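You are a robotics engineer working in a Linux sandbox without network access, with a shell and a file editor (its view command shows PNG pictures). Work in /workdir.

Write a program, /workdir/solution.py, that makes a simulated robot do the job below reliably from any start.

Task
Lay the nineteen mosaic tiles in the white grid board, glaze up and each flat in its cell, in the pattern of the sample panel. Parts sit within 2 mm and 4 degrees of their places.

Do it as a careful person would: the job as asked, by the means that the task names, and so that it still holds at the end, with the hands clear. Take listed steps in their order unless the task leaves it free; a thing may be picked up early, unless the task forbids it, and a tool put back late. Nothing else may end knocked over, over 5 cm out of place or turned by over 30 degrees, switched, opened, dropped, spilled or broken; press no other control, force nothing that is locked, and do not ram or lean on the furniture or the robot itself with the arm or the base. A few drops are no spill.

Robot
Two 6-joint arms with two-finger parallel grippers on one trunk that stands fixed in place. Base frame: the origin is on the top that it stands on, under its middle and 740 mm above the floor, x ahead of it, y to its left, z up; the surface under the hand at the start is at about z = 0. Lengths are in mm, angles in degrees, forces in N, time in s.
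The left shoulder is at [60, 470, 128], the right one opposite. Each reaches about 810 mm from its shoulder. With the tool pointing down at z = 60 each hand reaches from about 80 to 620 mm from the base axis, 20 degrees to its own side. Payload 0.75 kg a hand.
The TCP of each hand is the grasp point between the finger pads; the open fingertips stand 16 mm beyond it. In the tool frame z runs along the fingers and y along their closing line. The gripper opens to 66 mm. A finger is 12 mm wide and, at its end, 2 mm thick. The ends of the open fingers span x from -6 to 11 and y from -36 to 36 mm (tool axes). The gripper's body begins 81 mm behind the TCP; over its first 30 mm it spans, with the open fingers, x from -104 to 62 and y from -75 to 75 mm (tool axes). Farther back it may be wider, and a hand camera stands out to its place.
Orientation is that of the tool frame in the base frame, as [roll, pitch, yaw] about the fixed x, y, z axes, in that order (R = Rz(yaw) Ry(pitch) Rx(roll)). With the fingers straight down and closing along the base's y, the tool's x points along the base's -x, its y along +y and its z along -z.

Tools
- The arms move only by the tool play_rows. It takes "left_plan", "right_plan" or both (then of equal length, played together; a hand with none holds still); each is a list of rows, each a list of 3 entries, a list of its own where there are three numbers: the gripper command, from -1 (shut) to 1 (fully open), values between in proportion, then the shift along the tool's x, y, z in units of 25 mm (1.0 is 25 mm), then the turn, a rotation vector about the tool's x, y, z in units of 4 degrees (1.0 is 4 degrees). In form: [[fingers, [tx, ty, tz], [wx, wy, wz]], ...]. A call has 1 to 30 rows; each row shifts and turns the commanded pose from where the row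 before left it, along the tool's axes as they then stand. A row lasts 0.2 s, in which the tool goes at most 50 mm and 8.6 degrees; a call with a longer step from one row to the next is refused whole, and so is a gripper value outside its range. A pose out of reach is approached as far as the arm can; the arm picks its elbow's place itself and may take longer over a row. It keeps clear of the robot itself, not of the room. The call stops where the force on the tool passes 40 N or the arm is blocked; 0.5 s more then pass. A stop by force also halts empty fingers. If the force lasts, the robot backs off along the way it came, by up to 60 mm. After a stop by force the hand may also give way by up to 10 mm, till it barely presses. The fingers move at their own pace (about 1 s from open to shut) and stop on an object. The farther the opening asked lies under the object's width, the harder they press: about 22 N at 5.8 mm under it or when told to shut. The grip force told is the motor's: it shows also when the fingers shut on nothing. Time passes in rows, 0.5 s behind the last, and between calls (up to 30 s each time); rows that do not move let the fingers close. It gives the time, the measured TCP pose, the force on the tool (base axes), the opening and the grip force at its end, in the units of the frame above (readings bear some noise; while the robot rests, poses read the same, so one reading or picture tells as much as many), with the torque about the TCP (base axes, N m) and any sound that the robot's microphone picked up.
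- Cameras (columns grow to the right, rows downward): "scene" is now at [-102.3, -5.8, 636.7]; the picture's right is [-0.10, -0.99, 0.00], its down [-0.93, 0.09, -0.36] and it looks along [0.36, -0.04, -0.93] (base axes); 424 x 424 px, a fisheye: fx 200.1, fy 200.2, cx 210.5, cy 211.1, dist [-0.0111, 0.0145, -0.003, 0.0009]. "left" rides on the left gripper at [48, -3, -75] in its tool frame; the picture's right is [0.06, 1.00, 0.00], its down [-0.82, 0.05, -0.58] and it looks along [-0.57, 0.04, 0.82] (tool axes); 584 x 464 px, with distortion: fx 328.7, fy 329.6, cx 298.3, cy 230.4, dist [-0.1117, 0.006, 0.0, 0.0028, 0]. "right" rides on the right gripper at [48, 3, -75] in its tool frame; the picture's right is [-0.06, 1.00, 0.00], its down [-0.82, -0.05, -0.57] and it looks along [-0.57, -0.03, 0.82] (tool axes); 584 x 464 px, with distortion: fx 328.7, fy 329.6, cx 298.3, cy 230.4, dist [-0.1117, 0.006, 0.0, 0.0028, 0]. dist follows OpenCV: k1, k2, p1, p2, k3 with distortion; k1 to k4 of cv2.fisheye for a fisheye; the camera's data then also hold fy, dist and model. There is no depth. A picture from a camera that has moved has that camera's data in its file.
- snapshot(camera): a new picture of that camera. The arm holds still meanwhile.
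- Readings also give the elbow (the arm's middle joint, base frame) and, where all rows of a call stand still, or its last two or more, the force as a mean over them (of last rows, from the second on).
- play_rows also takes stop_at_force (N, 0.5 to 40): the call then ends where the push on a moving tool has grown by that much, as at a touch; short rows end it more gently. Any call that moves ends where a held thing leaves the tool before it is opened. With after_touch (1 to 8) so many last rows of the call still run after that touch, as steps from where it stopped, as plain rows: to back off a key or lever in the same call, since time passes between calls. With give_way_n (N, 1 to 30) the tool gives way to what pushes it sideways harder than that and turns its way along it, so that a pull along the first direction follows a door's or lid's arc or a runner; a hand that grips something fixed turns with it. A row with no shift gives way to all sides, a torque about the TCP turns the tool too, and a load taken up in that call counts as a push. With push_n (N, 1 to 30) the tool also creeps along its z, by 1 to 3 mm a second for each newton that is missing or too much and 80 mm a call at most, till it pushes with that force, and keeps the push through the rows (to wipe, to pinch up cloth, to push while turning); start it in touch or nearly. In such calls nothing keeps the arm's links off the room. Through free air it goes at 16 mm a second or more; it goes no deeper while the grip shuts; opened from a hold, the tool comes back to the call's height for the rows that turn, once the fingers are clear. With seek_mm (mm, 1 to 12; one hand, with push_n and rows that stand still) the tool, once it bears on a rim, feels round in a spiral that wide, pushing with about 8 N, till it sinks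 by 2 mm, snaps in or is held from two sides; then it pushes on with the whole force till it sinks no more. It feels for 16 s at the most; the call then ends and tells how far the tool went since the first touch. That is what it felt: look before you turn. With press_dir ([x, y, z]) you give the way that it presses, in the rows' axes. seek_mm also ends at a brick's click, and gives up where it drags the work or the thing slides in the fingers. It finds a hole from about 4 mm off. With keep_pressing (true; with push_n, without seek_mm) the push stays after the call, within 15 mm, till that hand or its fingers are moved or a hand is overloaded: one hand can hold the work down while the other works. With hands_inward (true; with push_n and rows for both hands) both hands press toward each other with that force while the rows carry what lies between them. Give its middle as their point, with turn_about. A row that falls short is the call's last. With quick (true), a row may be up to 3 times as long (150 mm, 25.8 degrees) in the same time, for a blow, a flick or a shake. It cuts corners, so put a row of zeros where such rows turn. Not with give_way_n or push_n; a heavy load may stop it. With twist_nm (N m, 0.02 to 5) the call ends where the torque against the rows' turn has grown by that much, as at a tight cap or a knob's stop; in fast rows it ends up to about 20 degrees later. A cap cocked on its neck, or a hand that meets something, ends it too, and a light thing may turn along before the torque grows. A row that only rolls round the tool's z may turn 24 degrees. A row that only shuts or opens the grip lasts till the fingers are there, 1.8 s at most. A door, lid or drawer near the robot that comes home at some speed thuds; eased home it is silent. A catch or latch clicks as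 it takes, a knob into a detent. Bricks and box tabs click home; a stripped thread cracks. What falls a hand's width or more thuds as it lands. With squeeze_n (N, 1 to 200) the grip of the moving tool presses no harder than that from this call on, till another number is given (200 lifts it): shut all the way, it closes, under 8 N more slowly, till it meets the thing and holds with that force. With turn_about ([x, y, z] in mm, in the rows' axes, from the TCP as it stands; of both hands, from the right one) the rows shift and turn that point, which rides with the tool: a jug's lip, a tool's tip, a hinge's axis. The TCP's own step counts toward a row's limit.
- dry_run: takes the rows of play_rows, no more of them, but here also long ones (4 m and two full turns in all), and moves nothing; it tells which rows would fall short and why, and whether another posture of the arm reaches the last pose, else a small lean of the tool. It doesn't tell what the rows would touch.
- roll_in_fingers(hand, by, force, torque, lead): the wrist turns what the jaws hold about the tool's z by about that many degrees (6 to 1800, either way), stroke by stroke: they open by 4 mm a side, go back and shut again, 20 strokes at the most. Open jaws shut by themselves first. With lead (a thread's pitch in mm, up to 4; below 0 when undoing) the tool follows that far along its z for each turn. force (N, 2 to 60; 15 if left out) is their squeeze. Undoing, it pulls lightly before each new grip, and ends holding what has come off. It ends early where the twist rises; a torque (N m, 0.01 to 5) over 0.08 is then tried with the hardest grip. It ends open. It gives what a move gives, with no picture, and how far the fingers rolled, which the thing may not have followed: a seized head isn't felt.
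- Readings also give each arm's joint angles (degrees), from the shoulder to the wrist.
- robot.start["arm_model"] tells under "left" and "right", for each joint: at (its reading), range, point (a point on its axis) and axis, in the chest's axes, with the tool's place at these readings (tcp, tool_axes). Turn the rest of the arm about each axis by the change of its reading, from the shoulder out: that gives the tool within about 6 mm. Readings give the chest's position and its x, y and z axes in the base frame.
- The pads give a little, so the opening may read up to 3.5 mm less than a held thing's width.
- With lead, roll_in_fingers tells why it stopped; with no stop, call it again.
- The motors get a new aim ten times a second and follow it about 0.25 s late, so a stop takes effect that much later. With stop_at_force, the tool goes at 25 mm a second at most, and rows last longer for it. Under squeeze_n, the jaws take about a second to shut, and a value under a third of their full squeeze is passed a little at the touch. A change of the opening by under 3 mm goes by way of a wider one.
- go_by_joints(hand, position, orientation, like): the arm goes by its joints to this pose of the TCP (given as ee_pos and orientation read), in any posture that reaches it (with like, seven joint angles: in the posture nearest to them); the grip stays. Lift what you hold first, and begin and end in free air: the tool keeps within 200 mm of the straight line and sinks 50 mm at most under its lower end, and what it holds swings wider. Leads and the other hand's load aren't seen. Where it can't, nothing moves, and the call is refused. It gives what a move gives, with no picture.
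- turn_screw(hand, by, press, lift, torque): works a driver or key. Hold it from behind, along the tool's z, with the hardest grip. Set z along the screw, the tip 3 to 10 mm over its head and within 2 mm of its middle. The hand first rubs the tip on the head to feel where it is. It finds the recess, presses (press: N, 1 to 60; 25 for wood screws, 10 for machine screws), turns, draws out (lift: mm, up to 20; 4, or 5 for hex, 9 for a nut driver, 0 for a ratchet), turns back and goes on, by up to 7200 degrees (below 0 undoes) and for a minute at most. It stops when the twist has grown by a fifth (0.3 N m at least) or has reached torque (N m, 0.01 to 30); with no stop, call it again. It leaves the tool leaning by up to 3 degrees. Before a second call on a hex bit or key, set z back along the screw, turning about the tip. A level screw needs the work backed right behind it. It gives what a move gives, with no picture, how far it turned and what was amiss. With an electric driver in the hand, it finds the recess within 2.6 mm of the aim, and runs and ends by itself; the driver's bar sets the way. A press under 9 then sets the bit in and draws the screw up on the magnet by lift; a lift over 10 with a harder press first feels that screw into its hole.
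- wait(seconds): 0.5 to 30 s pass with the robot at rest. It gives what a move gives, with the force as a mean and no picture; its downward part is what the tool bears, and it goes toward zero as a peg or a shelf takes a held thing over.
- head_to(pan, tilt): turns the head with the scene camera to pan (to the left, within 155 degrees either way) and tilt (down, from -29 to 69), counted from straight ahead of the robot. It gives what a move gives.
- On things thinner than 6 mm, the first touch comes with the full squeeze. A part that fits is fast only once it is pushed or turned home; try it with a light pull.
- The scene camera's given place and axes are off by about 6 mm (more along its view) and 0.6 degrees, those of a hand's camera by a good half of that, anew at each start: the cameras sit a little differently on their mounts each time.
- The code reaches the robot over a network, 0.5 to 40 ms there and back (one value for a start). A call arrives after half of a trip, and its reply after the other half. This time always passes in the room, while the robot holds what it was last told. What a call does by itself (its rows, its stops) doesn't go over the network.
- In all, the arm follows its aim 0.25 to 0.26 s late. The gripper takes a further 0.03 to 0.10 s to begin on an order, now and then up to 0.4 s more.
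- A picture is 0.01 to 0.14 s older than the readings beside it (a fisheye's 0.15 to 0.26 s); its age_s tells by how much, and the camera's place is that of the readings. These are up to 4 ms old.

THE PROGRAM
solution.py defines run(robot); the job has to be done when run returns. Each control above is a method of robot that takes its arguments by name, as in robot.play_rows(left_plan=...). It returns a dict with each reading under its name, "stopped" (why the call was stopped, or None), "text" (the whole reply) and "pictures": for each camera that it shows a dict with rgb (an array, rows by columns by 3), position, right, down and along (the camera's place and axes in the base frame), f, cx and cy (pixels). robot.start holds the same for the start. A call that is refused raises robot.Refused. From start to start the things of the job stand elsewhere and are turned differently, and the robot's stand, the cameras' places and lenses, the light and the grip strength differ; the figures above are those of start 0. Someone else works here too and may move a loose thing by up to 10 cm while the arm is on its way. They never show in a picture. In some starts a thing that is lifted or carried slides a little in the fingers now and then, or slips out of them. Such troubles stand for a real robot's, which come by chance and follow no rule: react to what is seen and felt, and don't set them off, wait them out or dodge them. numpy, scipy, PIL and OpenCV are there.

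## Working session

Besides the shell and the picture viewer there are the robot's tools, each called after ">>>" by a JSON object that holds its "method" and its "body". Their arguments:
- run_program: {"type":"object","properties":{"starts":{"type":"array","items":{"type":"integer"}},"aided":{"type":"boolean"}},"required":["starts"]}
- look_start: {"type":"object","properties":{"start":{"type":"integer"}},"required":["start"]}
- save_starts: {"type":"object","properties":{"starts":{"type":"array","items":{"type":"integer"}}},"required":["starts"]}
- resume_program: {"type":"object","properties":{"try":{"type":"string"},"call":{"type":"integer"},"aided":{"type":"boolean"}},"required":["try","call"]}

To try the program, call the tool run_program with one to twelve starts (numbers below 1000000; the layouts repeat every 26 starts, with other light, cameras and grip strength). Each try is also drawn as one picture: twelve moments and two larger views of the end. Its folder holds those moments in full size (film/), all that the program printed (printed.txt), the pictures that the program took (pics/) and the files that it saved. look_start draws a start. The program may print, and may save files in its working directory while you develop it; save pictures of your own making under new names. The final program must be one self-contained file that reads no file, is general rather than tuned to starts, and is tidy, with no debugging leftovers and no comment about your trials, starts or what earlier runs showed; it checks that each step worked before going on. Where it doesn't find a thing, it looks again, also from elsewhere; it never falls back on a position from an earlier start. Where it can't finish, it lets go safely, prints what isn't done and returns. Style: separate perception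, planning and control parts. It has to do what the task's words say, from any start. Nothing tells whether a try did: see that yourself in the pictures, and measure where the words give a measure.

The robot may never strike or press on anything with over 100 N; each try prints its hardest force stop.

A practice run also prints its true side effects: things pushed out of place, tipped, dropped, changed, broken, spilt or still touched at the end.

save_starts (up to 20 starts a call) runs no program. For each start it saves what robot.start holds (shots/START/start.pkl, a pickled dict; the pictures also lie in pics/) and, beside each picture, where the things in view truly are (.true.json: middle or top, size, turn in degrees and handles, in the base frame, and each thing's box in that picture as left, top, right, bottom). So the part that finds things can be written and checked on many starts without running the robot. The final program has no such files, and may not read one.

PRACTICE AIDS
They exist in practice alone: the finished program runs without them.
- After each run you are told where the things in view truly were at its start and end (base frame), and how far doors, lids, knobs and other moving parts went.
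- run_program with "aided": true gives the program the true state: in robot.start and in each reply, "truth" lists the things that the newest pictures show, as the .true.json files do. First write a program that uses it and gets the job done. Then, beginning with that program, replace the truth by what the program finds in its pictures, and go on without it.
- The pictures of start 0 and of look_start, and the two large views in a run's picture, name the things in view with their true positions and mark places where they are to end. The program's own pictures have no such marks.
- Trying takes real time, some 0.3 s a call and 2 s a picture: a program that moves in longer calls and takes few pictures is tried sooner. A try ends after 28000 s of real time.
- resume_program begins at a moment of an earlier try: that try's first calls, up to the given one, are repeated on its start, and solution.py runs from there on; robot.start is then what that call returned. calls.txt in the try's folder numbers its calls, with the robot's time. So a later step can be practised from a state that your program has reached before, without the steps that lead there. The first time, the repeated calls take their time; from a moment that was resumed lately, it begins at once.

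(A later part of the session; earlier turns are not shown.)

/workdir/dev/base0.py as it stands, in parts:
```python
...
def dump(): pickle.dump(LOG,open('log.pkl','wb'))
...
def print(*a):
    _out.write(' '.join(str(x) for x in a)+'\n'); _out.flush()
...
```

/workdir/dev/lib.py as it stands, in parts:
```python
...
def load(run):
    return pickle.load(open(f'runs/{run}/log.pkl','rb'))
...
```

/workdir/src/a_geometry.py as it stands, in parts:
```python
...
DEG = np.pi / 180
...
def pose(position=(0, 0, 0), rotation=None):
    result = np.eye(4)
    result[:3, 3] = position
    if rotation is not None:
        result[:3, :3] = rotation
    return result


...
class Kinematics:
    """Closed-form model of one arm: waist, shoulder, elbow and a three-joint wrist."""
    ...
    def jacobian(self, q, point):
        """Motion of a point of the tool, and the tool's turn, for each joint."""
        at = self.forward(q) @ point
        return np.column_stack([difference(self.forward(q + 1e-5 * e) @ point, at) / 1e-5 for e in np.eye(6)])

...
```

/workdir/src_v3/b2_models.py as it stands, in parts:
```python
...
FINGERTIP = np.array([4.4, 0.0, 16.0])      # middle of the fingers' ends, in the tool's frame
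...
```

View /workdir/v/a.png

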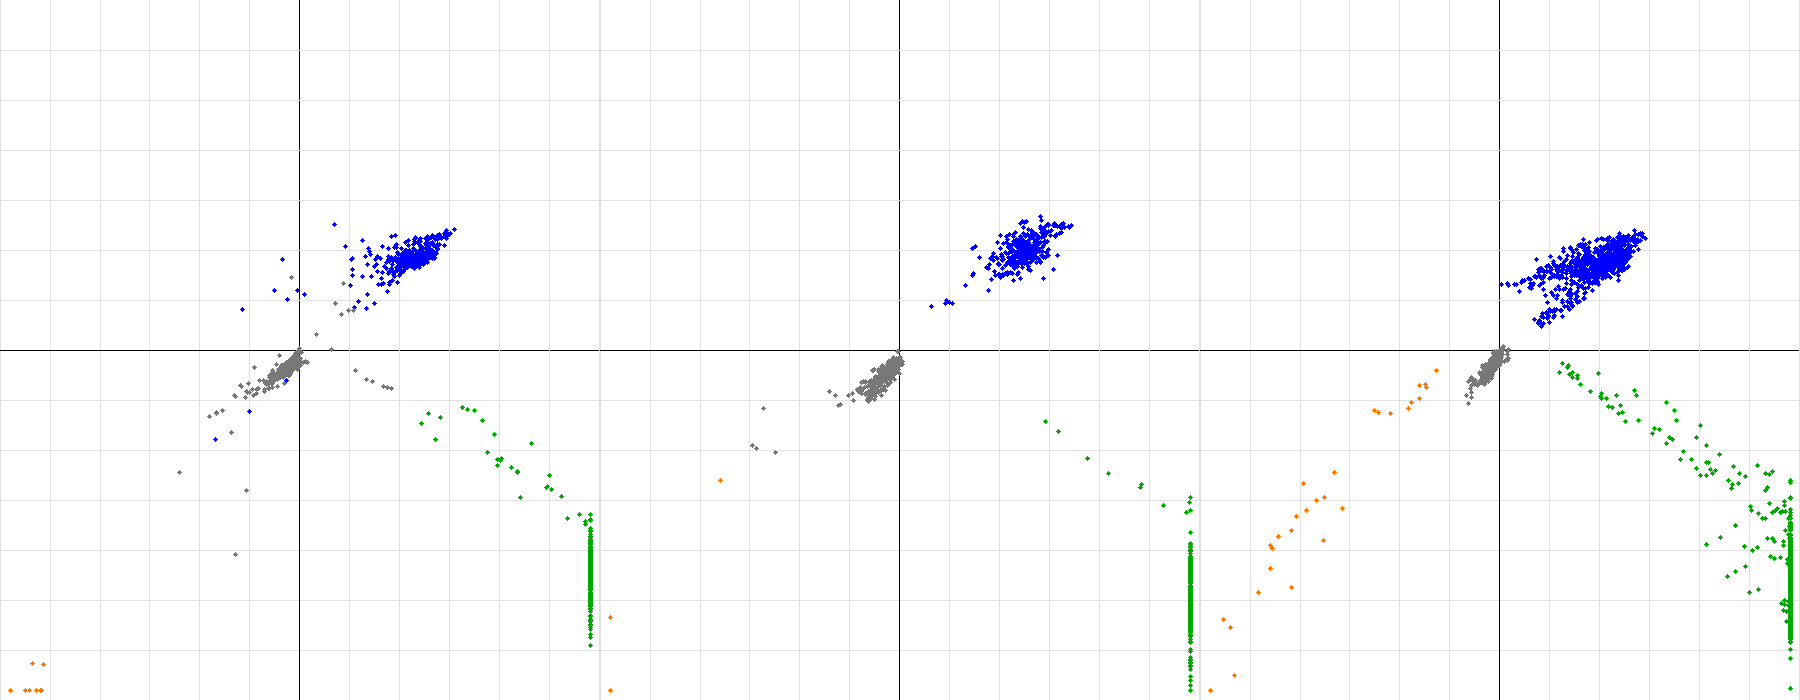

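```bash
cd /workdir; for s in 4 9 19 22 23; do echo == $s; grep -n "passed its limit" runs/016_start$s/out.txt | cut -c1-60; done; n=$(grep -n "passed its limit" runs/016_start9/out.txt | head -1 | cut -d: -f1); sed -n "$((n-9)),$((n+1))p" runs/016_start9/out.txt | cut -c1-260;  n=$(grep -n "passed its limit" runs/016_start22/out.txt | head -1 | cut -d: -f1); sed -n "$((n-9)),$((n+1))p" runs/016_start22/out.txt | cut -c1-260; grep -h -B3 "don't get down" runs/016_start*/out.txt | cut -c1-200 | head -40
```

```text
== 4
802:[764] TEXT right joints allow a turn about the tool's z 
803:[766] SETBACK the right arm was stopped: stopped in row 
869:[836] TEXT right joints allow a turn about the tool's z 
870:[838] SETBACK the right arm was stopped: stopped in row 
878:[847] TEXT right joints allow a turn about the tool's z 
879:[849] SETBACK the right arm was stopped: stopped in row 
== 9
629:[611] TEXT left joints allow a turn about the tool's z o
630:[613] SETBACK the left arm was stopped: stopped in row 1
== 19
237:[197] TEXT left joints allow a turn about the tool's z o
238:[199] SETBACK the left arm was stopped: stopped in row 1
891:[865] TEXT left joints allow a turn about the tool's z o
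892:[867] SETBACK the left arm was stopped: stopped in row 1
900:[877] TEXT left joints allow a turn about the tool's z o
901:[879] SETBACK the left arm was stopped: stopped in row 1
== 22
968:[963] TEXT left joints allow a turn about the tool's z o
969:[965] SETBACK the left arm was stopped: stopped in row 1
== 23
729:[742] TEXT right joints allow a turn about the tool's z 
730:[744] SETBACK the right arm was stopped: stopped in row 
[598] MOVE 14 left white [194.1 409.7  14.9] tilt 1 grip 20 0 0 cell 4 cost 4.5
[600]   tile white [195.5 409.6  10.4] 0 d 171 err [-6.5  0.6  0.1] true tilt 0
[600]   aim 10.1 6.9 [0.9 0.1 0.  0.7 0.5 0. ] Grip(flat=1, pitch=np.float64(0.3490658503988659), slide=0, twist=0.0)
[600] MOVE 14 left white [195.5 409.6  10.4] tilt 0 grip 10 1 0 cell 4 cost 7.4
[602]   tile white [195.9 409.5  10.1] 0 d 167 err [-6.1  0.5 -0.2] true tilt 0
[602]   aim 7.5 7.5 [0.9 0.1 0.  0.7 0.5 0. ] Grip(flat=1, pitch=np.float64(0.17453292519943295), slide=1, twist=0)
[604]   near [-0.9  1.8 -1.7] 0.4 [195.9 409.4  10.1]
[605]   opening 59.0 59.0
[606]   settled 1 0.77 [ 0.  -0.3  1.2 -0.3 -0.5 -0.1]
[611] TEXT left joints allow a turn about the tool's z of: [30.0, -60.0] | stops so far: 1, the hardest at 40 N | stopped in row 1 (left hand): the force on the tool passed its limit at 40 N (the readings are from after the stop); the commanded pose is now the
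[613] SETBACK the left arm was stopped: stopped in row 1 (left hand): the force on the tool passed its limit at 40 N (the readings are from after the stop); the commanded pose is now the measured one
[953]   apparent white 0.86 42 [-0.4  0.2] 0.3
[953] SEATING 13 white [-0.   0.2 -0.5] [0.  0.  0.4] true [324.0, -53.0, 21.0] tilt 0
[953] MOVE 14 left white [182.6 370.5  14.5] tilt 0 grip 20 0 -9 cell 8 cost 7.5
[957]   tile white [181.5 369.1  10.2] 0 d 170 err [-3.4 -1.9 -0.1] true tilt 0
[957]   aim 5.1 0.9 [0.2 0.1 0.  0.  0.  0. ] Grip(flat=2, pitch=np.float64(0.3490658503988659), slide=0, twist=-0.15707963267948966)
[957] MOVE 14 left white [181.5 369.1  10.2] tilt 0 grip 10 0 0 cell 8 cost 1.6
[959]   tile white [181.7 369.7  10.3] 0 d 166 err [-3.3 -1.2  0. ] true tilt 0
[959]   aim 1.4 1.4 [0.2 0.1 0.  0.  0.  0. ] Grip(flat=1, pitch=np.float64(0.17453292519943295), slide=0, twist=0.0)
[961]   near [-0.4  0.4 -0.5] 0.1 [181.4 370.5  10.6]
[963] TEXT left joints allow a turn about the tool's z of: [30.0, -50.0] | stops so far: 1, the hardest at 40 N | stopped in row 1 (left hand): the force on the tool passed its limit at 40 N (the readings are from after the stop); the commanded pose is now the
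[965] SETBACK the left arm was stopped: stopped in row 1 (left hand): the force on the tool passed its limit at 40 N (the readings are from after the stop); the commanded pose is now the measured one
[693]   opening 59.0 58.8
[697]   settled 4 2.5 [-2.1  1.3 -2.7  3.1 -3.7  0.3]
[704]   settled 6 4.79 [-0.1  0.  -4.8  2.7  1.8  0.2]
[704] SETBACK the fingers don't get down beside a tile
--
[735]   opening 59.0 59.0
[736]   settled 1 0.89 [-0.4  0.6 -1.3  0.9  1.2  0.5]
[743]   settled 6 12.16 [ -4.    2.1 -12.2  -2.8   3.7   2.5]
[743] SETBACK the fingers don't get down beside a tile
--
[277]   aim 0.1 0.1 [0.  0.1 0.5 0.1 0.  0.7] Grip(flat=1, pitch=np.float64(-0.17453292519943295), slide=0, twist=0.0)
[279]   near [ 1.5 -0.3 -0.1] 0.7 [ 360.  -377.7    9.4]
[286]   settled 6 2.59 [-1.   1.  -2.6 -0.6 -0.3  0.6]
[286] SETBACK the fingers don't get down beside a tile
--
[813]   opening 59.0 58.8
[817]   settled 4 1.86 [ 0.4  0.   0.8 -3.   2.2  0.7]
[824]   settled 6 4.36 [-0.5 -1.5 -4.4 -0.   0.5  0.1]
[824] SETBACK the fingers don't get down beside a tile
--
[146]   aim 0.6 0.6 [0. 0. 0. 0. 0. 0.] Grip(flat=4, pitch=np.float64(0.17453292519943295), slide=0, twist=0.0)
[148]   near [0.5 3.9 1.5] 29.3 [506.7 551.3  21.7]
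[155]   settled 6 2.64 [-1.3  0.1 -2.6 -0.4  0.9 -0.3]
[155] SETBACK the fingers don't get down beside a tile
--
[822]   aim 3.1 3.1 [0. 0. 0. 0. 0. 0.] Grip(flat=5, pitch=np.float64(0.7853981633974483), slide=0, twist=-0.15707963267948966)
[824]   near [4.5 2.8 1.3] 18.6 [ 627.4 -210.2   20.9]
[831]   settled 6 2.25 [-1.2 -0.8 -2.2 -1.  -0.1 -0.7]
[831] SETBACK the fingers don't get down beside a tile
```

```bash
cd /workdir; n=$(grep -n "come to rest" runs/016_start22/out.txt | head -1 | cut -d: -f1); sed -n "$((n-48)),$((n+12))p" runs/016_start22/out.txt | grep -v "board fit\|held fit\|held kept" | cut -c1-170
```

```text
[82]   held tips [ 0.1 -0.1 -7.1] pitch -0.7 roll -0.5 yaw -0.2 w 50.0
[82]   board [288.5 -11.5  17.2] 3.44 0.81
[82]   lay 0 [-2.2 -1.4 33.3  1.2 -0.2  0.8]
[89]   settled 6 1.58 [ 0.2  0.2 -1.6  0.2 -0.4  0.1]
[90]   held tips [ 0.1 -0.1 -7.1] pitch -0.7 roll -0.5 yaw -0.2 w 50.0
[90]   board [288.  -11.3  18.1] 3.07 1.35
[90]   lay 1 [-0.3 -0.3  2.1  0.7  0.5  0.2]
[96]   settled 6 2.08 [ 0.2  0.1 -2.1 -0.6 -0.4  0. ]
[97]   held tips [ 0.1 -0.1 -7.1] pitch -0.7 roll -0.5 yaw -0.2 w 50.0
[97]   board [288.  -11.4  17.7] 3.03 1.3
[97]   lay 2 [-0.2  0.   2.3  0.7  0.6 -0. ]
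[103]   settled 6 2.43 [ 0.1 -0.  -2.4 -0.6 -0.6  0. ]
[104]   held tips [ 0.1 -0.1 -7.1] pitch -0.7 roll -0.5 yaw -0.2 w 50.0
[104]   board [287.9 -11.4  18. ] 3.02 1.36
[104]   lay 3 [-0.   0.1  2.3  0.6  0.5  0. ]
[110]   settled 6 2.37 [-0.1 -0.2 -2.4 -0.6 -0.5 -0. ]
[111]   held tips [ 0.1 -0.1 -7.1] pitch -0.7 roll -0.5 yaw -0.2 w 50.0
[111]   board [287.9 -11.4  17.8] 3.03 1.32
[111]   lay 4 [ 0.1  0.1  2.5  0.6  0.5 -0. ]
[117]   settled 6 2.47 [-0.2 -0.4 -2.5 -0.5 -0.4  0.3]
[118]   held tips [ 0.1 -0.1 -7.1] pitch -0.7 roll -0.5 yaw -0.2 w 50.0
[118]   board [287.9 -11.3  17.8] 3.04 1.3
[118]   lay 5 [ 0.2  0.3  2.5  0.5  0.5 -0.3]
[124]   settled 6 2.3 [-0.1 -0.5 -2.3 -0.5 -0.5  0. ]
[125]   held tips [ 0.1 -0.1 -7.1] pitch -0.7 roll -0.5 yaw -0.2 w 50.0
[125]   board [287.8 -11.4  17.8] 3.01 1.32
[125]   lay 6 [0.1 0.5 2.3 0.5 0.5 0. ]
[131]   settled 6 2.44 [-0.  -0.5 -2.4 -0.5 -0.5 -0.1]
[132]   held tips [ 0.1 -0.1 -7.1] pitch -0.7 roll -0.5 yaw -0.2 w 50.0
[132]   board [287.8 -11.4  17.7] 3.05 1.29
[132]   lay 7 [0.1 0.5 2.5 0.5 0.5 0.1]
[138]   settled 6 2.6 [ 0.3 -0.1 -2.6 -0.4 -0.7 -0.2]
[138] SETBACK lay: a tile doesn't come to rest over its place
[140]   held tips [ 0.  -0.1 -7.1] pitch -0.8 roll -0.5 yaw -0.1 w 50.0
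[142]   held tips [ 0.1 -0.2 -7.1] pitch -0.8 roll -0.5 yaw -0.2 w 50.0
[142]   board [288.6 -11.3  17.2] 3.37 0.79
[142]   lay 0 [-1.  -0.  34.  -0.9 -0.  -0.1]
[146]   settled 3 0.78 [-0.3  0.2 -0.8  0.2  0.5 -0.1]
[147]   held tips [ 0.1 -0.2 -7.1] pitch -0.8 roll -0.5 yaw -0.2 w 50.0
[147]   board [287.9 -11.3  17.7] 2.98 1.33
```

```bash
cd /workdir; grep -c "come to rest" runs/01[3-6]_start*/out.txt | tr '\n' ' '; echo; sed -n 88,100p runs/016_start22/calls.txt | cut -c1-250; grep -h MOVE runs/016_start22/out.txt | head -3; for s in 22 19 18; do grep -B12 "come to rest" runs/016_start$s/out.txt | grep " lay 7\|settled" | cut -c1-90 | sed "s/^/$s /"; done; for s in 22 19 18; do grep "MOVE\|come to rest" runs/016_start$s/out.txt | grep -B1 "come to rest" | grep MOVE; done
```

```text
runs/013_start0/out.txt:1 runs/013_start11/out.txt:2 runs/013_start12/out.txt:0 runs/013_start13/out.txt:2 runs/013_start2/out.txt:0 runs/013_start20/out.txt:2 runs/013_start4/out.txt:1 runs/013_start5/out.txt:3 runs/013_start6/out.txt:0 runs/013_start7/out.txt:1 runs/013_start8/out.txt:0 runs/013_start9/out.txt:0 runs/014_start4/out.txt:0 runs/015_start4/out.txt:0 runs/016_start13/out.txt:3 runs/016_start15/out.txt:0 runs/016_start16/out.txt:1 runs/016_start17/out.txt:1 runs/016_start18/out.txt:4 runs/016_start19/out.txt:4 runs/016_start2/out.txt:2 runs/016_start21/out.txt:1 runs/016_start22/out.txt:7 runs/016_start23/out.txt:2 runs/016_start4/out.txt:1 runs/016_start9/out.txt:1 
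88 210.6 s play_rows
89 211.3 s play_rows
90 211.3 s snapshot
91 212.2 s play_rows
92 213.0 s play_rows
93 213.7 s play_rows
94 214.4 s play_rows
95 215.1 s play_rows
96 215.9 s play_rows
97 215.9 s snapshot
98 216.8 s play_rows
99 217.5 s play_rows
100 218.2 s play_rows
[64] MOVE 0 left green [356.4 499.7   8.4] tilt 0 grip 0 0 0 cell 11 cost -1.2
[71] MOVE 0 left green [362.7 219.7  19.2] tilt 0 grip 0 0 0 cell 11 cost -0.5
[168] MOVE 1 left blue [444.6 347.2  21.3] tilt 0 grip 0 0 0 cell 6 cost -0.8
22 [131]   settled 6 2.44 [-0.  -0.5 -2.4 -0.5 -0.5 -0.1]
22 [132]   lay 7 [0.1 0.5 2.5 0.5 0.5 0.1]
22 [138]   settled 6 2.6 [ 0.3 -0.1 -2.6 -0.4 -0.7 -0.2]
22 [395]   settled 6 1.96 [ 1.1 -0.4 -2.  -2.3  0.4 -0. ]
22 [396]   lay 7 [-2.4 -1.7  3.1  4.2  0.1  0.8]
22 [402]   settled 6 4.17 [ 0.7 -0.9 -4.2 -2.2  0.8  0.1]
22 [450]   settled 6 1.89 [ 0.2  0.5 -1.9  1.3 -0.7  0. ]
22 [451]   lay 7 [-2.3  0.3  2.9 -2.3 -2.7 -0.3]
22 [457]   settled 6 3.19 [-0.9 -1.9 -0.9  0.4 -1.5 -0.1]
22 [761]   settled 6 3.31 [ 2.   0.9 -0.4 -0.4 -0.5  0.1]
22 [762]   lay 7 [-2.3 -0.7  0.6  0.5  0.6 -0.1]
22 [768]   settled 6 3.58 [ 2.3  0.6 -0.6 -0.8  1.  -0.1]
22 [814]   settled 6 3.58 [-0.5  0.9  0.1 -5.3 -0.9  0.4]
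22 [815]   lay 7 [-0.7 -3.2  1.7  7.9  2.   0.5]
22 [819]   settled 2 0.58 [-0.5  0.7  1.   0.4 -0.6 -0.1]
22 [872]   settled 6 2.95 [-1.9 -0.   1.  -0.2 -1.6 -0. ]
22 [873]   lay 7 [ 2.   0.  -0.9  0.2  1.7  0.1]
22 [879]   settled 6 1.96 [-0.7  0.2  1.9 -0.7 -2.8  0. ]
19 [115]   settled 6 2.42 [ 0.4  0.1 -2.4  0.  -0.1 -0.1]
19 [116]   lay 7 [-0.6 -0.4  2.5  0.1  0.1  0.2]
19 [122]   settled 6 2.43 [ 0.1 -0.4 -2.4 -0.2 -0.1  0.1]
19 [170]   settled 1 0.46 [-0.3  0.1  0.9  0.1  0.1 -0.1]
19 [171]   lay 7 [-7.9 -0.2 22.8 -3.8  0.8 -1.2]
19 [172]   settled 0 0.85 [ 1.3 -0.2  0.  -0.3 -0.1  0.1]
19 [509]   settled 6 2.65 [ 0.4  0.7 -2.7 -0.8 -0.8 -0.3]
19 [510]   lay 7 [-0.3 -0.6  2.5  0.9  0.8  0.4]
19 [516]   settled 6 2.62 [ 0.1  0.7 -2.6 -1.  -0.7 -0.3]
19 [671]   settled 6 2.72 [-0.  -0.1 -2.7 -3.2  0.2  0. ]
19 [672]   lay 7 [-0.3  0.2  2.6  3.2 -0.3  0.1]
19 [678]   settled 6 2.02 [ 0.3 -0.1 -1.  -3.   0.4 -0.1]
18 [575]   settled 6 1.93 [-0.5  0.4  0.1  1.1  2.7  0.6]
18 [576]   lay 7 [ 2.  -1.9  0.4 -0.8 -0.7  0.1]
18 [579]   settled 3 0.69 [-0.4  0.3 -0.4  0.2  0.2 -0.1]
18 [629]   settled 6 1.98 [-0.   0.6  1.9 -2.2 -2.  -0.2]
18 [630]   lay 7 [-0.3 -1.3 -1.6  2.3  1.8  0.2]
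18 [636]   settled 6 2.25 [-0.8 -0.2  2.2 -2.8 -1.5 -0.5]
18 [686]   settled 3 0.9 [-0.3 -0.5 -0.3 -0.7 -0.5 -0.2]
18 [687]   lay 7 [-1.5  2.  -0.3  0.2 -1.3 -0.6]
18 [693]   settled 6 1.35 [-0.4 -0.1  0.1  0.3  2.   0.3]
[71] MOVE 0 left green [362.7 219.7  19.2] tilt 0 grip 0 0 0 cell 11 cost -0.5
[332] MOVE 6 right blue [ 337.  -321.3   22.3] tilt 0 grip 0 0 0 cell 1 cost 0.9
[696] MOVE 13 right white [ 427.1 -339.5   26.2] tilt 0 grip 0 0 0 cell 13 cost 1.5
[53] MOVE 0 left green [427.4 343.2  20.1] tilt 0 grip 0 0 0 cell 18 cost -0.8
[137] MOVE 1 left blue [544.  497.1  11.7] tilt 0 grip 0 0 0 cell 15 cost -1.1
[443] MOVE 9 right orange [ 613.2 -238.5   19. ] tilt 20 grip -30 0 0 cell 9 cost 6.6
[603] MOVE 12 left white [418.9 528.6  14.2] tilt 0 grip 0 0 0 cell 8 cost 1.5
[510] MOVE 13 right green [ 516.2 -199.    21.6] tilt 1 grip -20 0 0 cell 7 cost 3.8
```

```bash
cd /workdir; for s in 0 11 13 20 4 5 7; do grep -B3 "come to rest" runs/013_start$s/out.txt | grep " lay 7\|settled" | cut -c1-90 | sed "s/^/$s /"; done; cat > dev/t49.py <<'E'
exec(open('dev/lib.py').read())
L=load(sys.argv[1]); a,b=int(sys.argv[2]),int(sys.argv[3])
np.set_printoptions(formatter={'float':lambda x:f'{x:5.2f}'})
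for m in L['moves']:
    if a<=m['call']<=b:
        print(m['call'],m['tag'][0],'want',(m['wanted']-m['start'])/DEG,'got',(m['q']-m['start'])/DEG,'aim-q',(m['aim']-m['q'])/DEG)
print(m['side'],[ (m['q']/DEG,m['trim']/DEG) for m in L['moves'] if m['call']==b])
E
```

```text
0 [1143]   lay 7 [ 0.4 -0.8 -1.8  0.6 -3.8 -0.1]
0 [1149]   settled 6 2.51 [-0.2 -1.   1.8 -1.   3.6 -0.4]
11 [413]   lay 7 [ 0.5  0.2 15.6  1.9 -0.3  0.3]
11 [420]   settled 6 2.75 [-0.1 -0.4  2.8  0.4  0.  -0. ]
11 [548]   lay 7 [-0.6  0.5  0.9 -2.9 -5.2 -0.4]
11 [554]   settled 6 3.98 [ 0.9 -0.7 -0.9  2.9  5.2  0.4]
13 [255]   lay 7 [ 0.3 -0.7 15.7  7.3  2.3  1.4]
13 [258]   settled 2 0.47 [ 0.3 -0.6  0.9  0.3  0.5  0.1]
13 [763]   lay 7 [ 0.   0.4 -0.1  5.6 -0.8 -0. ]
13 [769]   settled 6 3.8 [ 0.3 -0.1  0.  -5.6  0.9 -0.1]
20 [200]   lay 7 [ 2.3  0.3 -0.3 -0.6  1.9  0.3]
20 [206]   settled 6 2.3 [-1.5  0.1 -0.3  0.5 -0.7 -0.3]
20 [682]   lay 7 [-0.   0.3 -1.4 -2.  -1.9 -0.1]
20 [688]   settled 6 2.01 [0.3 0.6 0.  2.5 1.7 0.1]
4 [640]   lay 7 [-0.6 -1.4 14.7  0.2 -1.5 -0. ]
4 [647]   settled 6 1.45 [-0.3  0.3 -1.5  0.2  0.4 -0.1]
5 [421]   lay 7 [ 0.1 -0.7  0.2 -4.9  1.5  0.1]
5 [427]   settled 6 3.5 [ 0.2  1.3 -0.4  5.  -1.6  0.1]
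5 [638]   lay 7 [ 4.3  4.3 13.1 -4.3  9.4  0.5]
5 [640]   settled 1 0.32 [-0.2 -0.1  0.6  0.2  0.3  0.1]
5 [882]   lay 7 [ 1.3  1.1 14.   4.9  1.4  0.7]
5 [889]   settled 6 2.62 [ 0.   0.1 -2.6  0.3  0.2  0. ]
7 [385]   lay 7 [ 0.4 -0.4 14.1  0.1 -0.9  0.1]
7 [387]   settled 1 0.85 [-0.4  0.4 -0.6 -0.1  0.1  0. ]
```

```bash
cd /workdir; python3 dev/t49.py 013_start5 872 889;  python3 dev/t49.py 013_start13 750 769; python3 dev/t49.py 013_start11 530 554; grep -n "^\[\(7[2-6].\)\]" runs/013_start13/out.txt | grep "lay\|settled\|held tips" | cut -c1-120
```

```text
873 s want [ 0.00  0.00  0.00  0.00  0.00 -0.07] got [ 0.02  0.00 -0.01 -0.00  0.00  0.02] aim-q [ 0.06 -1.30 -0.54  0.07  0.11 -0.29]
874 s want [ 0.00  0.00  0.00  0.00  0.00 -0.09] got [-0.00  0.02 -0.05  0.00  0.07 -0.30] aim-q [ 0.08 -1.31 -0.50  0.07  0.04 -0.03]
875 s want [ 0.00  0.31  0.00  0.00  0.00  0.21] got [ 0.00  0.41  0.08  0.10  0.06  0.37] aim-q [ 0.08 -0.24 -0.63 -0.03  0.05  0.17]
876 s want [ 0.00  0.00  0.00 -0.15  0.00  0.00] got [-0.02  0.07 -0.12 -0.21 -0.16  0.05] aim-q [ 0.10 -1.40 -0.43 -0.06  0.27 -0.01]
877 s want [ 0.00  0.00  0.00  0.00  0.00 -0.11] got [ 0.03  0.01 -0.05 -0.11  0.05 -0.12] aim-q [ 0.05 -1.34 -0.49  0.20  0.05 -0.17]
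878 s want [ 0.00  0.00  0.00  0.13  0.00  0.00] got [ 0.01 -0.05  0.04 -0.00  0.00  0.01] aim-q [ 0.07 -1.28 -0.59  0.41  0.10  0.03]
880 f want [ 0.00 -0.94 -0.91 -0.01  1.84  0.03] got [-0.07 -0.61 -1.30  0.20  2.32  0.13] aim-q [ 0.15 -2.79 -0.69  0.12 -0.05 -0.06]
881 f want [-2.40 -2.44  3.61  5.89 -4.53 -5.71] got [-2.34 -2.32  3.46  5.84 -4.55 -5.79] aim-q [-0.24 -2.54  0.13  0.38 -0.21 -0.11]
883 f want [ 1.79  2.50 -2.17 -4.51  2.57  4.52] got [ 1.90  2.26 -1.92 -4.39  2.31  4.58] aim-q [ 0.23  0.06 -1.32 -0.19  0.69  0.21]
884 s want [ 0.00  0.45  0.00 -0.38 -0.24  0.00] got [ 0.03  0.36 -0.13 -0.41 -0.44  0.04] aim-q [ 0.05 -0.09 -0.42 -0.04 -0.00  0.01]
885 s want [ 0.00  0.00  0.00  0.00  0.45  0.00] got [-0.05 -0.06  0.03 -0.07  1.02  0.12] aim-q [ 0.13 -1.24 -0.58  0.21 -0.11 -0.08]
886 s want [ 0.00  0.00  0.00  0.00 -0.60  0.00] got [ 0.02  0.02 -0.11  0.02 -0.29 -0.13] aim-q [ 0.06 -1.31 -0.44  0.12 -0.55  0.17]
887 s want [ 0.00  0.00  0.00  0.00  0.00  0.19] got [ 0.01 -0.01 -0.02 -0.00 -0.02  0.41] aim-q [ 0.07 -1.29 -0.52  0.14 -0.07  0.05]
888 s want [ 0.00  0.00  0.00  0.00  0.00 -0.22] got [ 0.01 -0.00 -0.02 -0.00  0.05 -0.19] aim-q [ 0.07 -1.29 -0.53  0.14 -0.14 -0.26]
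889 s want [ 0.00  0.00  0.00  0.00  0.00 -0.04] got [ 0.00  0.02 -0.08 -0.00  0.06  0.01] aim-q [ 0.08 -1.32 -0.47  0.14 -0.15 -0.29]
left [(array([54.00, 27.30, 85.91,  8.62, 66.55, -3.65]), array([[ 0.03,  0.03, -0.26,  0.08, -0.07, -0.10],
       [ 0.13,  0.06, -0.11,  0.19, -0.02,  0.03]]))]
750 s want [ 0.00  0.00  0.00  0.00  0.00  0.15] got [-0.01  0.00 -0.03  0.00  0.02 -0.01] aim-q [ 0.01 -1.61 -0.28 -0.05 -0.03  0.34]
751 s want [ 0.00  0.00  0.00  0.16  0.00  0.00] got [ 0.00  0.00  0.00  0.00  0.00  0.00] aim-q [-0.00 -1.60 -0.30  0.27 -0.01  0.09]
752 s want [ 0.00  0.00  0.00  0.16  0.00  0.00] got [-0.03 -0.04  0.08  0.09 -0.09 -0.05] aim-q [ 0.03 -1.56 -0.38  0.25  0.08  0.15]
753 s want [ 0.00  0.00  0.00  0.15  0.00  0.00] got [-0.02 -0.03  0.06  0.09 -0.08 -0.04] aim-q [ 0.02 -1.57 -0.36  0.27  0.07  0.13]
754 s want [ 0.00  0.00  0.00  0.00  0.00  0.16] got [-0.02 -0.11  0.20  0.02 -0.23  0.28] aim-q [ 0.02 -1.49 -0.51  0.01  0.21  0.12]
755 s want [ 0.00  0.00  0.00  0.15  0.00 -0.23] got [-0.00 -0.08  0.08  0.21  0.10 -0.36] aim-q [ 0.00 -1.52 -0.39  0.17 -0.11  0.05]
757 s want [ 0.00  0.00  0.00  0.00 -0.25  0.00] got [-0.02 -0.00  0.03  0.05 -0.30  0.17] aim-q [ 0.02 -1.60 -0.33 -0.04 -0.35 -0.07]
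758 s want [ 0.00  0.00  0.00  0.00  0.00 -0.14] got [-0.01 -0.03  0.08  0.03 -0.19 -0.01] aim-q [ 0.01 -1.57 -0.38 -0.01  0.19 -0.15]
759 s want [ 0.00  0.00  0.00  0.00  0.00 -0.10] got [ 0.02 -0.04  0.06 -0.06 -0.10  0.03] aim-q [-0.02 -1.56 -0.36  0.08  0.10 -0.21]
760 s want [ 0.00  0.00  0.00  0.00  0.00 -0.07] got [ 0.00 -0.01 -0.01  0.00  0.01 -0.00] aim-q [ 0.00 -1.59 -0.29  0.02 -0.01 -0.20]
761 s want [ 0.00  0.00  0.00  0.00  0.00 -0.07] got [ 0.00  0.02 -0.04 -0.00  0.02  0.00] aim-q [-0.00 -1.62 -0.27  0.02 -0.01 -0.23]
762 s want [ 0.00  0.00  0.00  0.00  0.00 -0.06] got [-0.00 -0.01  0.04 -0.00 -0.03 -0.00] aim-q [ 0.00 -1.59 -0.35  0.02  0.03 -0.25]
764 s want [ 0.00  0.00  0.00  0.00  0.00 -0.04] got [ 0.03 -0.10  0.16 -0.06 -0.15  0.05] aim-q [-0.03 -1.50 -0.46  0.08  0.15 -0.30]
765 s want [ 0.00  0.00  0.00  0.00  0.00 -0.07] got [-0.00 -0.00  0.00  0.00 -0.00 -0.10] aim-q [ 0.00 -1.60 -0.30  0.01  0.01 -0.21]
766 s want [ 0.00  0.00  0.00  0.00  0.00  0.03] got [ 0.01 -0.03  0.05 -0.00 -0.02  0.01] aim-q [-0.01 -1.57 -0.35  0.02  0.03  0.14]
767 s want [ 0.00  0.00  0.00  0.00  0.00  0.01] got [ 0.00  0.00  0.00  0.00  0.00  0.00] aim-q [-0.00 -1.60 -0.30  0.02  0.00  0.13]
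768 s want [ 0.00  0.00  0.00  0.00  0.00  0.01] got [ 0.01 -0.03  0.05 -0.00 -0.02  0.01] aim-q [-0.01 -1.57 -0.35  0.02  0.03  0.13]
769 s want [ 0.00  0.00  0.00  0.00  0.00 -0.02] got [ 0.00  0.00  0.00  0.00  0.00  0.00] aim-q [ 0.00 -1.60 -0.30  0.02  0.00 -0.24]
left [(array([65.21, 39.33, 66.90, -1.18, 71.87, -56.44]), array([[ 0.00, -0.05,  0.06, -0.04, -0.09, -0.08],
       [ 0.00, -0.10,  0.12,  0.07,  0.21, -0.01]]))]
530 s want [ 0.00  0.00  0.00  0.34  0.00  0.00] got [-0.09 -0.01  0.09  0.40 -0.01 -0.17] aim-q [ 0.09 -1.73 -0.46  0.23  0.35  0.31]
531 s want [ 0.00  0.00  0.00  0.26  0.00  0.00] got [-0.07 -0.00  0.02  0.36  0.00 -0.02] aim-q [ 0.06 -1.73 -0.40  0.16  0.34  0.16]
532 s want [ 0.00  0.00  0.00  0.13  0.00 -0.16] got [-0.01 -0.02  0.02  0.00  0.01 -0.01] aim-q [-0.00 -1.71 -0.39  0.35  0.34 -0.17]
533 s want [ 0.00  0.00  0.00  0.16  0.00 -0.16] got [ 0.00 -0.02  0.05  0.00 -0.02 -0.00] aim-q [-0.01 -1.71 -0.42  0.43  0.37 -0.24]
535 s want [ 0.00  0.00  0.00  0.23  0.00 -0.29] got [-0.07 -0.03  0.14  0.56  0.03 -0.50] aim-q [ 0.06 -1.70 -0.52  0.01  0.32  0.07]
536 s want [ 0.00  0.00  0.00  0.00  0.00  0.17] got [ 0.01 -0.01  0.01 -0.10  0.08  0.41] aim-q [-0.02 -1.72 -0.39  0.15  0.27  0.03]
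537 s want [ 0.00  0.00  0.00  0.00  0.00 -0.14] got [-0.07  0.00  0.03  0.10  0.18 -0.12] aim-q [ 0.06 -1.73 -0.40 -0.05  0.16 -0.13]
538 s want [ 0.00  0.00  0.00  0.14 -0.29 -0.28] got [ 0.00  0.01 -0.05  0.13  0.09 -0.03] aim-q [-0.01 -1.74 -0.32  0.21 -0.42 -0.37]
539 s want [ 0.00  0.00  0.00  0.00 -0.33 -0.22] got [ 0.04 -0.08  0.14 -0.25 -0.36  0.02] aim-q [-0.05 -1.65 -0.51  0.30 -0.15 -0.46]
540 s want [ 0.00  0.00  0.00  0.00  0.00 -0.09] got [ 0.00 -0.08  0.17 -0.01 -0.16 -0.30] aim-q [-0.01 -1.65 -0.54  0.06  0.40 -0.10]
542 s want [ 0.00  0.00  0.00  0.00  0.00  0.42] got [-0.01  0.05 -0.09  0.04  0.18  0.36] aim-q [-0.00 -1.78 -0.28  0.01  0.06  0.17]
543 s want [ 0.00  0.00  0.00  0.00 -0.27  0.00] got [ 0.01 -0.06  0.09 -0.14 -0.09  0.05] aim-q [-0.02 -1.67 -0.47  0.19 -0.36 -0.10]
544 s want [ 0.00  0.00  0.00  0.17 -0.28 -0.17] got [-0.00 -0.03  0.18  0.28 -0.60 -0.06] aim-q [-0.01 -1.70 -0.55  0.10  0.08 -0.33]
545 s want [ 0.00  0.00  0.00  0.00  0.00 -0.30] got [ 0.01 -0.16  0.31  0.08 -0.32 -0.44] aim-q [-0.02 -1.57 -0.69 -0.07  0.60 -0.12]
546 s want [ 0.00  0.00  0.00 -0.13  0.00  0.00] got [-0.03 -0.02  0.08  0.14 -0.04 -0.19] aim-q [ 0.02 -1.70 -0.45 -0.39  0.32  0.16]
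547 s want [ 0.00  0.00  0.00 -0.15  0.00  0.21] got [ 0.02 -0.02 -0.04 -0.26  0.33  0.40] aim-q [-0.03 -1.71 -0.33 -0.13 -0.05 -0.05]
549 s want [ 0.00  0.00  0.00  0.00  0.00  0.10] got [ 0.00 -0.07  0.14 -0.03 -0.16 -0.01] aim-q [-0.01 -1.66 -0.51  0.00  0.44  0.17]
550 s want [ 0.00  0.00  0.00  0.00  0.00  0.06] got [ 0.00 -0.02  0.05  0.00 -0.02 -0.00] aim-q [-0.01 -1.70 -0.42 -0.03  0.30  0.17]
551 s want [ 0.00  0.00  0.00  0.00  0.00  0.09] got [ 0.00 -0.02  0.05  0.00 -0.02 -0.00] aim-q [-0.01 -1.70 -0.42 -0.03  0.30  0.22]
552 s want [ 0.00  0.00  0.00  0.00  0.00  0.11] got [-0.03  0.07 -0.13  0.04  0.16 -0.02] aim-q [ 0.02 -1.80 -0.24 -0.07  0.12  0.30]
553 s want [ 0.00  0.00  0.00  0.00  0.00  0.13] got [ 0.00 -0.02  0.05  0.00 -0.02 -0.00] aim-q [-0.01 -1.70 -0.42 -0.03  0.30  0.35]
554 s want [ 0.00  0.00  0.00  0.00  0.00  0.16] got [-0.01 -0.01  0.02  0.00 -0.01 -0.01] aim-q [-0.00 -1.71 -0.40 -0.03  0.29  0.44]
left [(array([-62.28, 48.36, 53.40, 21.87, 65.78, 112.22]), array([[-0.03, -0.04,  0.02, -0.05,  0.23, -0.00],
       [ 0.01, -0.08,  0.04, -0.01,  0.55,  0.13]]))]
767:[720]   settled 6 1.29 [-0.  -0.8 -1.2 -0.5  0.9 -0.1]
769:[721]   held tips [-0.5  0.7 -7.7] pitch 0.4 roll -0.8 yaw 0.0 w 49.8
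772:[721]   lay 1 [ 0.2  1.2  0.8  0.4 -0.2  0.1]
773:[727]   settled 6 2.41 [-0.2 -0.1  2.4 -0.5  0.3 -0. ]
775:[728]   held tips [-0.5  0.7 -7.7] pitch 0.4 roll -0.8 yaw 0.0 w 49.8
778:[728]   lay 2 [ 0.2 -0.2 -2.6  0.5 -0.2  0. ]
779:[734]   settled 6 2.49 [-0.2  0.7  2.5 -0.4  0.2 -0. ]
781:[735]   held tips [-0.5  0.7 -7.7] pitch 0.4 roll -0.8 yaw 0.0 w 49.8
784:[735]   lay 3 [ 0.2 -0.6 -2.5  0.5 -0.2  0.1]
785:[741]   settled 6 2.19 [-0.7  0.   2.2 -1.2  0.2 -0.1]
788:[742]   held tips [-0.1  0.6 -9.4] pitch 3.1 roll 1.3 yaw 0.4 w 49.8
791:[742]   lay 4 [ 0.6 -0.7 -0.5  4.5 -1.  -0.3]
792:[748]   settled 6 3.28 [ 0.   0.4  0.5 -4.8  1.  -0.2]
794:[749]   held tips [-0.1  0.6 -9.4] pitch 3.1 roll 1.3 yaw 0.4 w 49.8
797:[749]   lay 5 [ 0.3 -0.7 -0.6  4.8 -0.8  0.2]
798:[755]   settled 6 3.41 [ 0.6  0.9  0.2 -5.1  0.5 -0.2]
800:[756]   held tips [-0.1  0.6 -9.4] pitch 3.1 roll 1.3 yaw 0.4 w 49.8
803:[756]   lay 6 [-0.6 -1.  -0.3  5.2 -0.7  0.1]
804:[762]   settled 6 3.79 [ 0.  -0.3  0.4 -5.6  0.9  0.1]
806:[763]   held tips [-0.1  0.6 -9.4] pitch 3.1 roll 1.3 yaw 0.4 w 49.8
809:[763]   lay 7 [ 0.   0.4 -0.1  5.6 -0.8 -0. ]
810:[769]   settled 6 3.8 [ 0.3 -0.1  0.  -5.6  0.9 -0.1]
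811:[769] SETBACK lay: a tile doesn't come to rest over its place
```

```bash
cd /workdir; cat > dev/t50.py <<'E'
import glob,re,sys,numpy as np
np.set_printoptions(suppress=True,linewidth=200,precision=2)
R=[]
for f in sorted(glob.glob(sys.argv[1]+'_start*/out.txt')):
    ls=open(f).read().split('\n'); cur=None; start=0
    for l in ls:
        m=re.match(r'\[(\d+)\] +lay 0',l)
        if m and not start: start=int(m[1])
        m=re.match(r'\[(\d+)\] RELEASE \[(.*)\]',l)
        if m: cur=[f,int(m[1]),np.array(m[2].split(),float),0,int(m[1])-start]; R.append(cur); start=0
        if 'NUDGED' in l and cur: cur[3]+=1
        if "doesn't lie flat" in l and cur: cur[3]+=10
        if ' MOVE ' in l: cur=None; start=0
M=np.array([r[2] for r in R]); bad=np.array([r[3] for r in R])>0; n=np.array([r[4] for r in R])
print(len(R),'bad',bad.sum(),'calls per lay',np.percentile(n,[25,50,75,90,99]),n.mean())
for name,v,edges in (('aside',np.hypot(M[:,0],M[:,1]),[0,.3,.5,.7,.9,1.2,2]),('z',M[:,2],[-3,-1.3,-.6,0,.6,1.3,3]),('tilt',np.hypot(M[:,3],M[:,4]),[0,.5,1,1.5,2,3]),('yaw',abs(M[:,5]),[0,.3,.6,1,3])):
    print(name,[(a,int(((v>=a)&(v<b)).sum()),int(bad[(v>=a)&(v<b)].sum())) for a,b in zip(edges,edges[1:])])
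for r in R:
    if r[3]: print(r[0][5:-8],r[1],r[2],r[3])
E
python3 dev/t50.py 'runs/01[36]'; cat > dev/t51.py <<'E'
exec(open('dev/lib.py').read())
M=[m for r in glob.glob('runs/013_start*') for m in load(r[5:])['moves'] if m['tag']=='settle']
pickle.dump(M,open('dev/settles.pkl','wb'))
W=np.array([m['wanted']-m['start'] for m in M])/DEG; G=np.array([m['q']-m['start'] for m in M])/DEG
for j in range(6):
    on=abs(W[:,j])>1e-6; e=(G-W)[:,j]; s=np.sign(W[:,j])
    out=f'j{j} idle rms {np.sqrt(np.mean(e[~on]**2)):.2f} mad {1.48*np.median(abs(e[~on])):.2f} |'
    for a,b in ((0,.15),(.15,.3),(.3,.6),(.6,1.2),(1.2,5)):
        k=on&(abs(W[:,j])>=a)&(abs(W[:,j])<b)
        if k.sum(): out+=f' {a}: n{k.sum()} {np.median((e*s)[k]):.2f}±{1.48*np.median(abs((e*s)[k]-np.median((e*s)[k]))):.2f}'
    print(out)
E
python3 dev/t51.py
```

```text
469 bad 35 calls per lay [ 5.    8.   19.   33.2  84.24] 15.735607675906184
aside [(0, 75, 9), (0.3, 111, 10), (0.5, 121, 9), (0.7, 101, 4), (0.9, 58, 3), (1.2, 3, 0)]
z [(-3, 21, 1), (-1.3, 91, 4), (-0.6, 89, 7), (0, 106, 9), (0.6, 125, 13), (1.3, 37, 1)]
tilt [(0, 189, 15), (0.5, 174, 14), (1, 53, 3), (1.5, 29, 3), (2, 24, 0)]
yaw [(0, 392, 28), (0.3, 66, 4), (0.6, 11, 3), (1, 0, 0)]
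013_start0 274 [-0.1 -0.1 -0.4  0.1  0.4  0.2] 1
013_start0 669 [-0.   0.8  0.2  0.2  0.   0.1] 2
013_start0 1194 [ 0.3 -0.5 -0.4  0.1  0.8  0.2] 3
013_start11 113 [-0.4  0.3 -0.6  0.4  0.2  0. ] 1
013_start11 794 [ 1.  -0.2  0.6  1.5  0.6 -0.7] 2
013_start12 196 [-0.4  0.3 -0.3  0.3  0.3  0.1] 1
013_start12 604 [ 0.5  0.5  0.4  0.2 -0.1  0. ] 1
013_start12 702 [-0.1 -0.4  0.3  0.3 -0.   0.1] 1
013_start12 785 [-0.2  0.2 -0.8  0.2 -0.9 -0.1] 1
013_start13 265 [ 0.1  0.   1.1 -0.2 -0.4  0.1] 1
013_start13 612 [-0.  -0.4 -2.   1.4  1.4  0.2] 1
013_start2 887 [ 0.3 -0.4  0.6 -0.4  0.6 -0.1] 1
013_start20 322 [-0.2  0.1  0.6 -0.4  0.   0.2] 12
013_start20 599 [-0.7 -0.5 -0.2 -0.2 -0.6 -0.1] 1
013_start20 876 [-0.2  0.3 -0.6  0.2  0.4  0. ] 1
013_start4 295 [ 0.4 -0.4  0.3  0.3 -0.   0.2] 1
013_start4 733 [ 0.2 -0.3 -0.1  0.2  0.5 -0.1] 1
013_start5 310 [-0.1  0.1  1.   0.2 -1.2 -0.2] 1
013_start5 666 [-0.4  0.   0.6 -0.3  0.2 -0.2] 1
013_start5 805 [-0.4  0.3 -1.1  0.   0.6 -0.2] 1
013_start6 297 [-0.1 -0.1  0.7  0.7  0.4  0.1] 1
013_start6 671 [-0.2  0.1  0.5 -0.9 -0.3  0. ] 10
013_start7 319 [ 0.   0.4 -1.   0.7  1.4 -0.1] 1
013_start8 303 [-0.  -0.2  0.6  0.   0.4  0.3] 1
013_start8 550 [-0.2 -0.3  0.7 -0.1 -0.5 -0.1] 1
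013_start8 690 [ 0.3  0.   1.3 -0.   0.6  0.4] 1
013_start9 192 [ 0.1 -0.3  0.3  1.  -1.  -0.7] 1
013_start9 385 [-0.1  0.1 -0.7  0.5  0.7  0.2] 2
013_start9 796 [-0.4  0.3  1.1  0.4  0.2 -0.1] 1
016_start13 917 [0.3 0.1 0.1 0.5 0.  0.1] 1
016_start15 361 [ 0.5 -0.   0.1 -0.   0.1 -0.1] 1
016_start17 782 [ 0.6  0.4  1.1  0.2 -0.2  0.1] 2
016_start2 1077 [-0.6 -0.7  0.7  0.  -0.8 -0.8] 1
016_start23 869 [ 0.5  0.4  0.7 -0.9 -0.6 -0.3] 2
016_start4 922 [-0.7 -0.7  0.3  0.6  0.1  0.3] 1
j0 idle rms 0.05 mad 0.02 | 0.15: n15 -0.06±0.22 0.3: n46 -0.10±0.21 0.6: n73 -0.08±0.17 1.2: n21 -0.01±0.10
j1 idle rms 0.07 mad 0.04 | 0.15: n2 -0.09±0.42 0.3: n165 -0.00±0.18 0.6: n82 -0.25±0.57 1.2: n17 -0.01±0.29
j2 idle rms 0.13 mad 0.06 | 0.15: n2 0.07±0.41 0.3: n226 -0.07±0.26 0.6: n206 -0.18±0.34 1.2: n9 -0.19±0.35
j3 idle rms 0.09 mad 0.04 | 0: n181 -0.05±0.13 0.15: n738 -0.02±0.19 0.3: n337 -0.03±0.19 0.6: n107 -0.13±0.25 1.2: n93 -0.09±0.23
j4 idle rms 0.15 mad 0.08 | 0.15: n346 -0.05±0.24 0.3: n499 -0.04±0.31 0.6: n319 -0.08±0.29 1.2: n60 -0.18±0.30
j5 idle rms 0.12 mad 0.08 | 0: n810 -0.04±0.07 0.15: n750 -0.05±0.21 0.3: n459 -0.04±0.25 0.6: n134 -0.23±0.35 1.2: n103 -0.11±0.40
```

```bash
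cd /workdir; cat > dev/t52.py <<'E'
exec(open('dev/lib.py').read())
M=pickle.load(open('dev/settles.pkl','rb')); kin=Kinematics((60,470,128)); rng=np.random.default_rng(0)
SETS=[list(s) for n in range(1,7) for s in itertools.combinations(range(6),n)]
DR=np.array([.2,.25,.28,.19,.27,.22])*DEG; ID=np.array([.04,.06,.1,.07,.12,.1])*DEG
def ex(e): return max(np.hypot(*e[:2]),abs(e[2]),np.hypot(*e[3:5]),abs(e[5]))
Js=[kin.jacobian(m['q'],pose(FINGERTIP)) for m in M[::12]]
def sim(tol,JIT,pen,thr,w=1):
    tol=np.array(tol)[[0,0,1,2,2,3]]; N=[]; worst=[]
    for J in Js:
        E=J/tol[:,None]; e=E@(rng.normal(size=6)*.35*DEG); e[2]-=3/tol[2]; e[3:5]+=rng.normal(size=2)*1*DEG/tol[3]; lo=0
        P=[(s,np.linalg.pinv(E[:,s]),np.sum((E[:,s]*JIT[s]*DEG)**2)) for s in SETS]
        for n in range(30):
            if ex(e)<=1: break
            best=np.inf
            for s,pi,j in P:
                c=pi@e; r=e-E[:,s]@c; cost=w*r@r+j+pen*(ex(r)>thr)
                if cost<best: best=cost; st=np.zeros(6); st[s]=c
            got=st+rng.normal(size=6)*np.where(st!=0,DR,ID); e=e-E@got; lo=max(lo,e[2]*tol[2])
        N.append(n); worst.append(lo)
    return np.mean(N).round(1),np.percentile(N,[50,75,90,97]),np.percentile(worst,[50,90,99])
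old=np.array([.14,.3,.28,.13,.22,.16]); new=DR/DEG
for tol in ((.65,1,1.5*DEG,1*DEG),(.8,1.4,2.2*DEG,1.2*DEG)):
    print('old',sim(tol,old,0,1))
    for JIT,pen,thr,w in ((old,50,.9,1),(old,50,1.2,1),(new,50,1,1),(old,0,1,3),(old,10,1,2),(old,50,.7,1)): print(pen,thr,w,sim(tol,JIT,pen,thr,w))
E
python3 dev/t52.py
```

```text
old (np.float64(14.7), array([11., 29., 29., 29.]), array([1.68, 3.45, 4.82]))
50 0.9 1 (np.float64(7.0), array([ 5.  ,  9.  , 15.2 , 22.66]), array([1.33, 3.4 , 5.19]))
50 1.2 1 (np.float64(8.8), array([ 6., 12., 24., 29.]), array([1.54, 3.19, 5.46]))
50 1 1 (np.float64(7.5), array([ 5., 11., 16., 24.]), array([1.66, 3.96, 6.02]))
0 1 3 (np.float64(9.9), array([ 7., 13., 27., 29.]), array([1.62, 3.36, 5.32]))
10 1 2 (np.float64(6.8), array([ 5.  ,  9.  , 14.  , 22.66]), array([1.44, 3.64, 5.6 ]))
50 0.7 1 (np.float64(6.6), array([ 5.  ,  9.  , 14.  , 20.32]), array([1.62, 3.9 , 5.65]))
old (np.float64(6.8), array([ 4.,  8., 18., 29.]), array([0.84, 3.26, 4.86]))
50 0.9 1 (np.float64(4.4), array([ 3.,  5.,  9., 14.]), array([1.06, 2.89, 5.03]))
50 1.2 1 (np.float64(5.1), array([ 4.,  6., 10., 19.]), array([0.84, 2.98, 5.54]))
50 1 1 (np.float64(4.4), array([ 3.  ,  6.  ,  9.  , 13.66]), array([0.97, 3.19, 5.66]))
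0 1 3 (np.float64(4.7), array([ 3.,  6.,  9., 15.]), array([0.99, 3.1 , 4.68]))
10 1 2 (np.float64(4.3), array([ 3.,  6.,  9., 14.]), array([0.78, 3.16, 4.96]))
50 0.7 1 (np.float64(4.4), array([ 3.  ,  6.  ,  9.  , 12.66]), array([0.93, 3.12, 5.37]))
```

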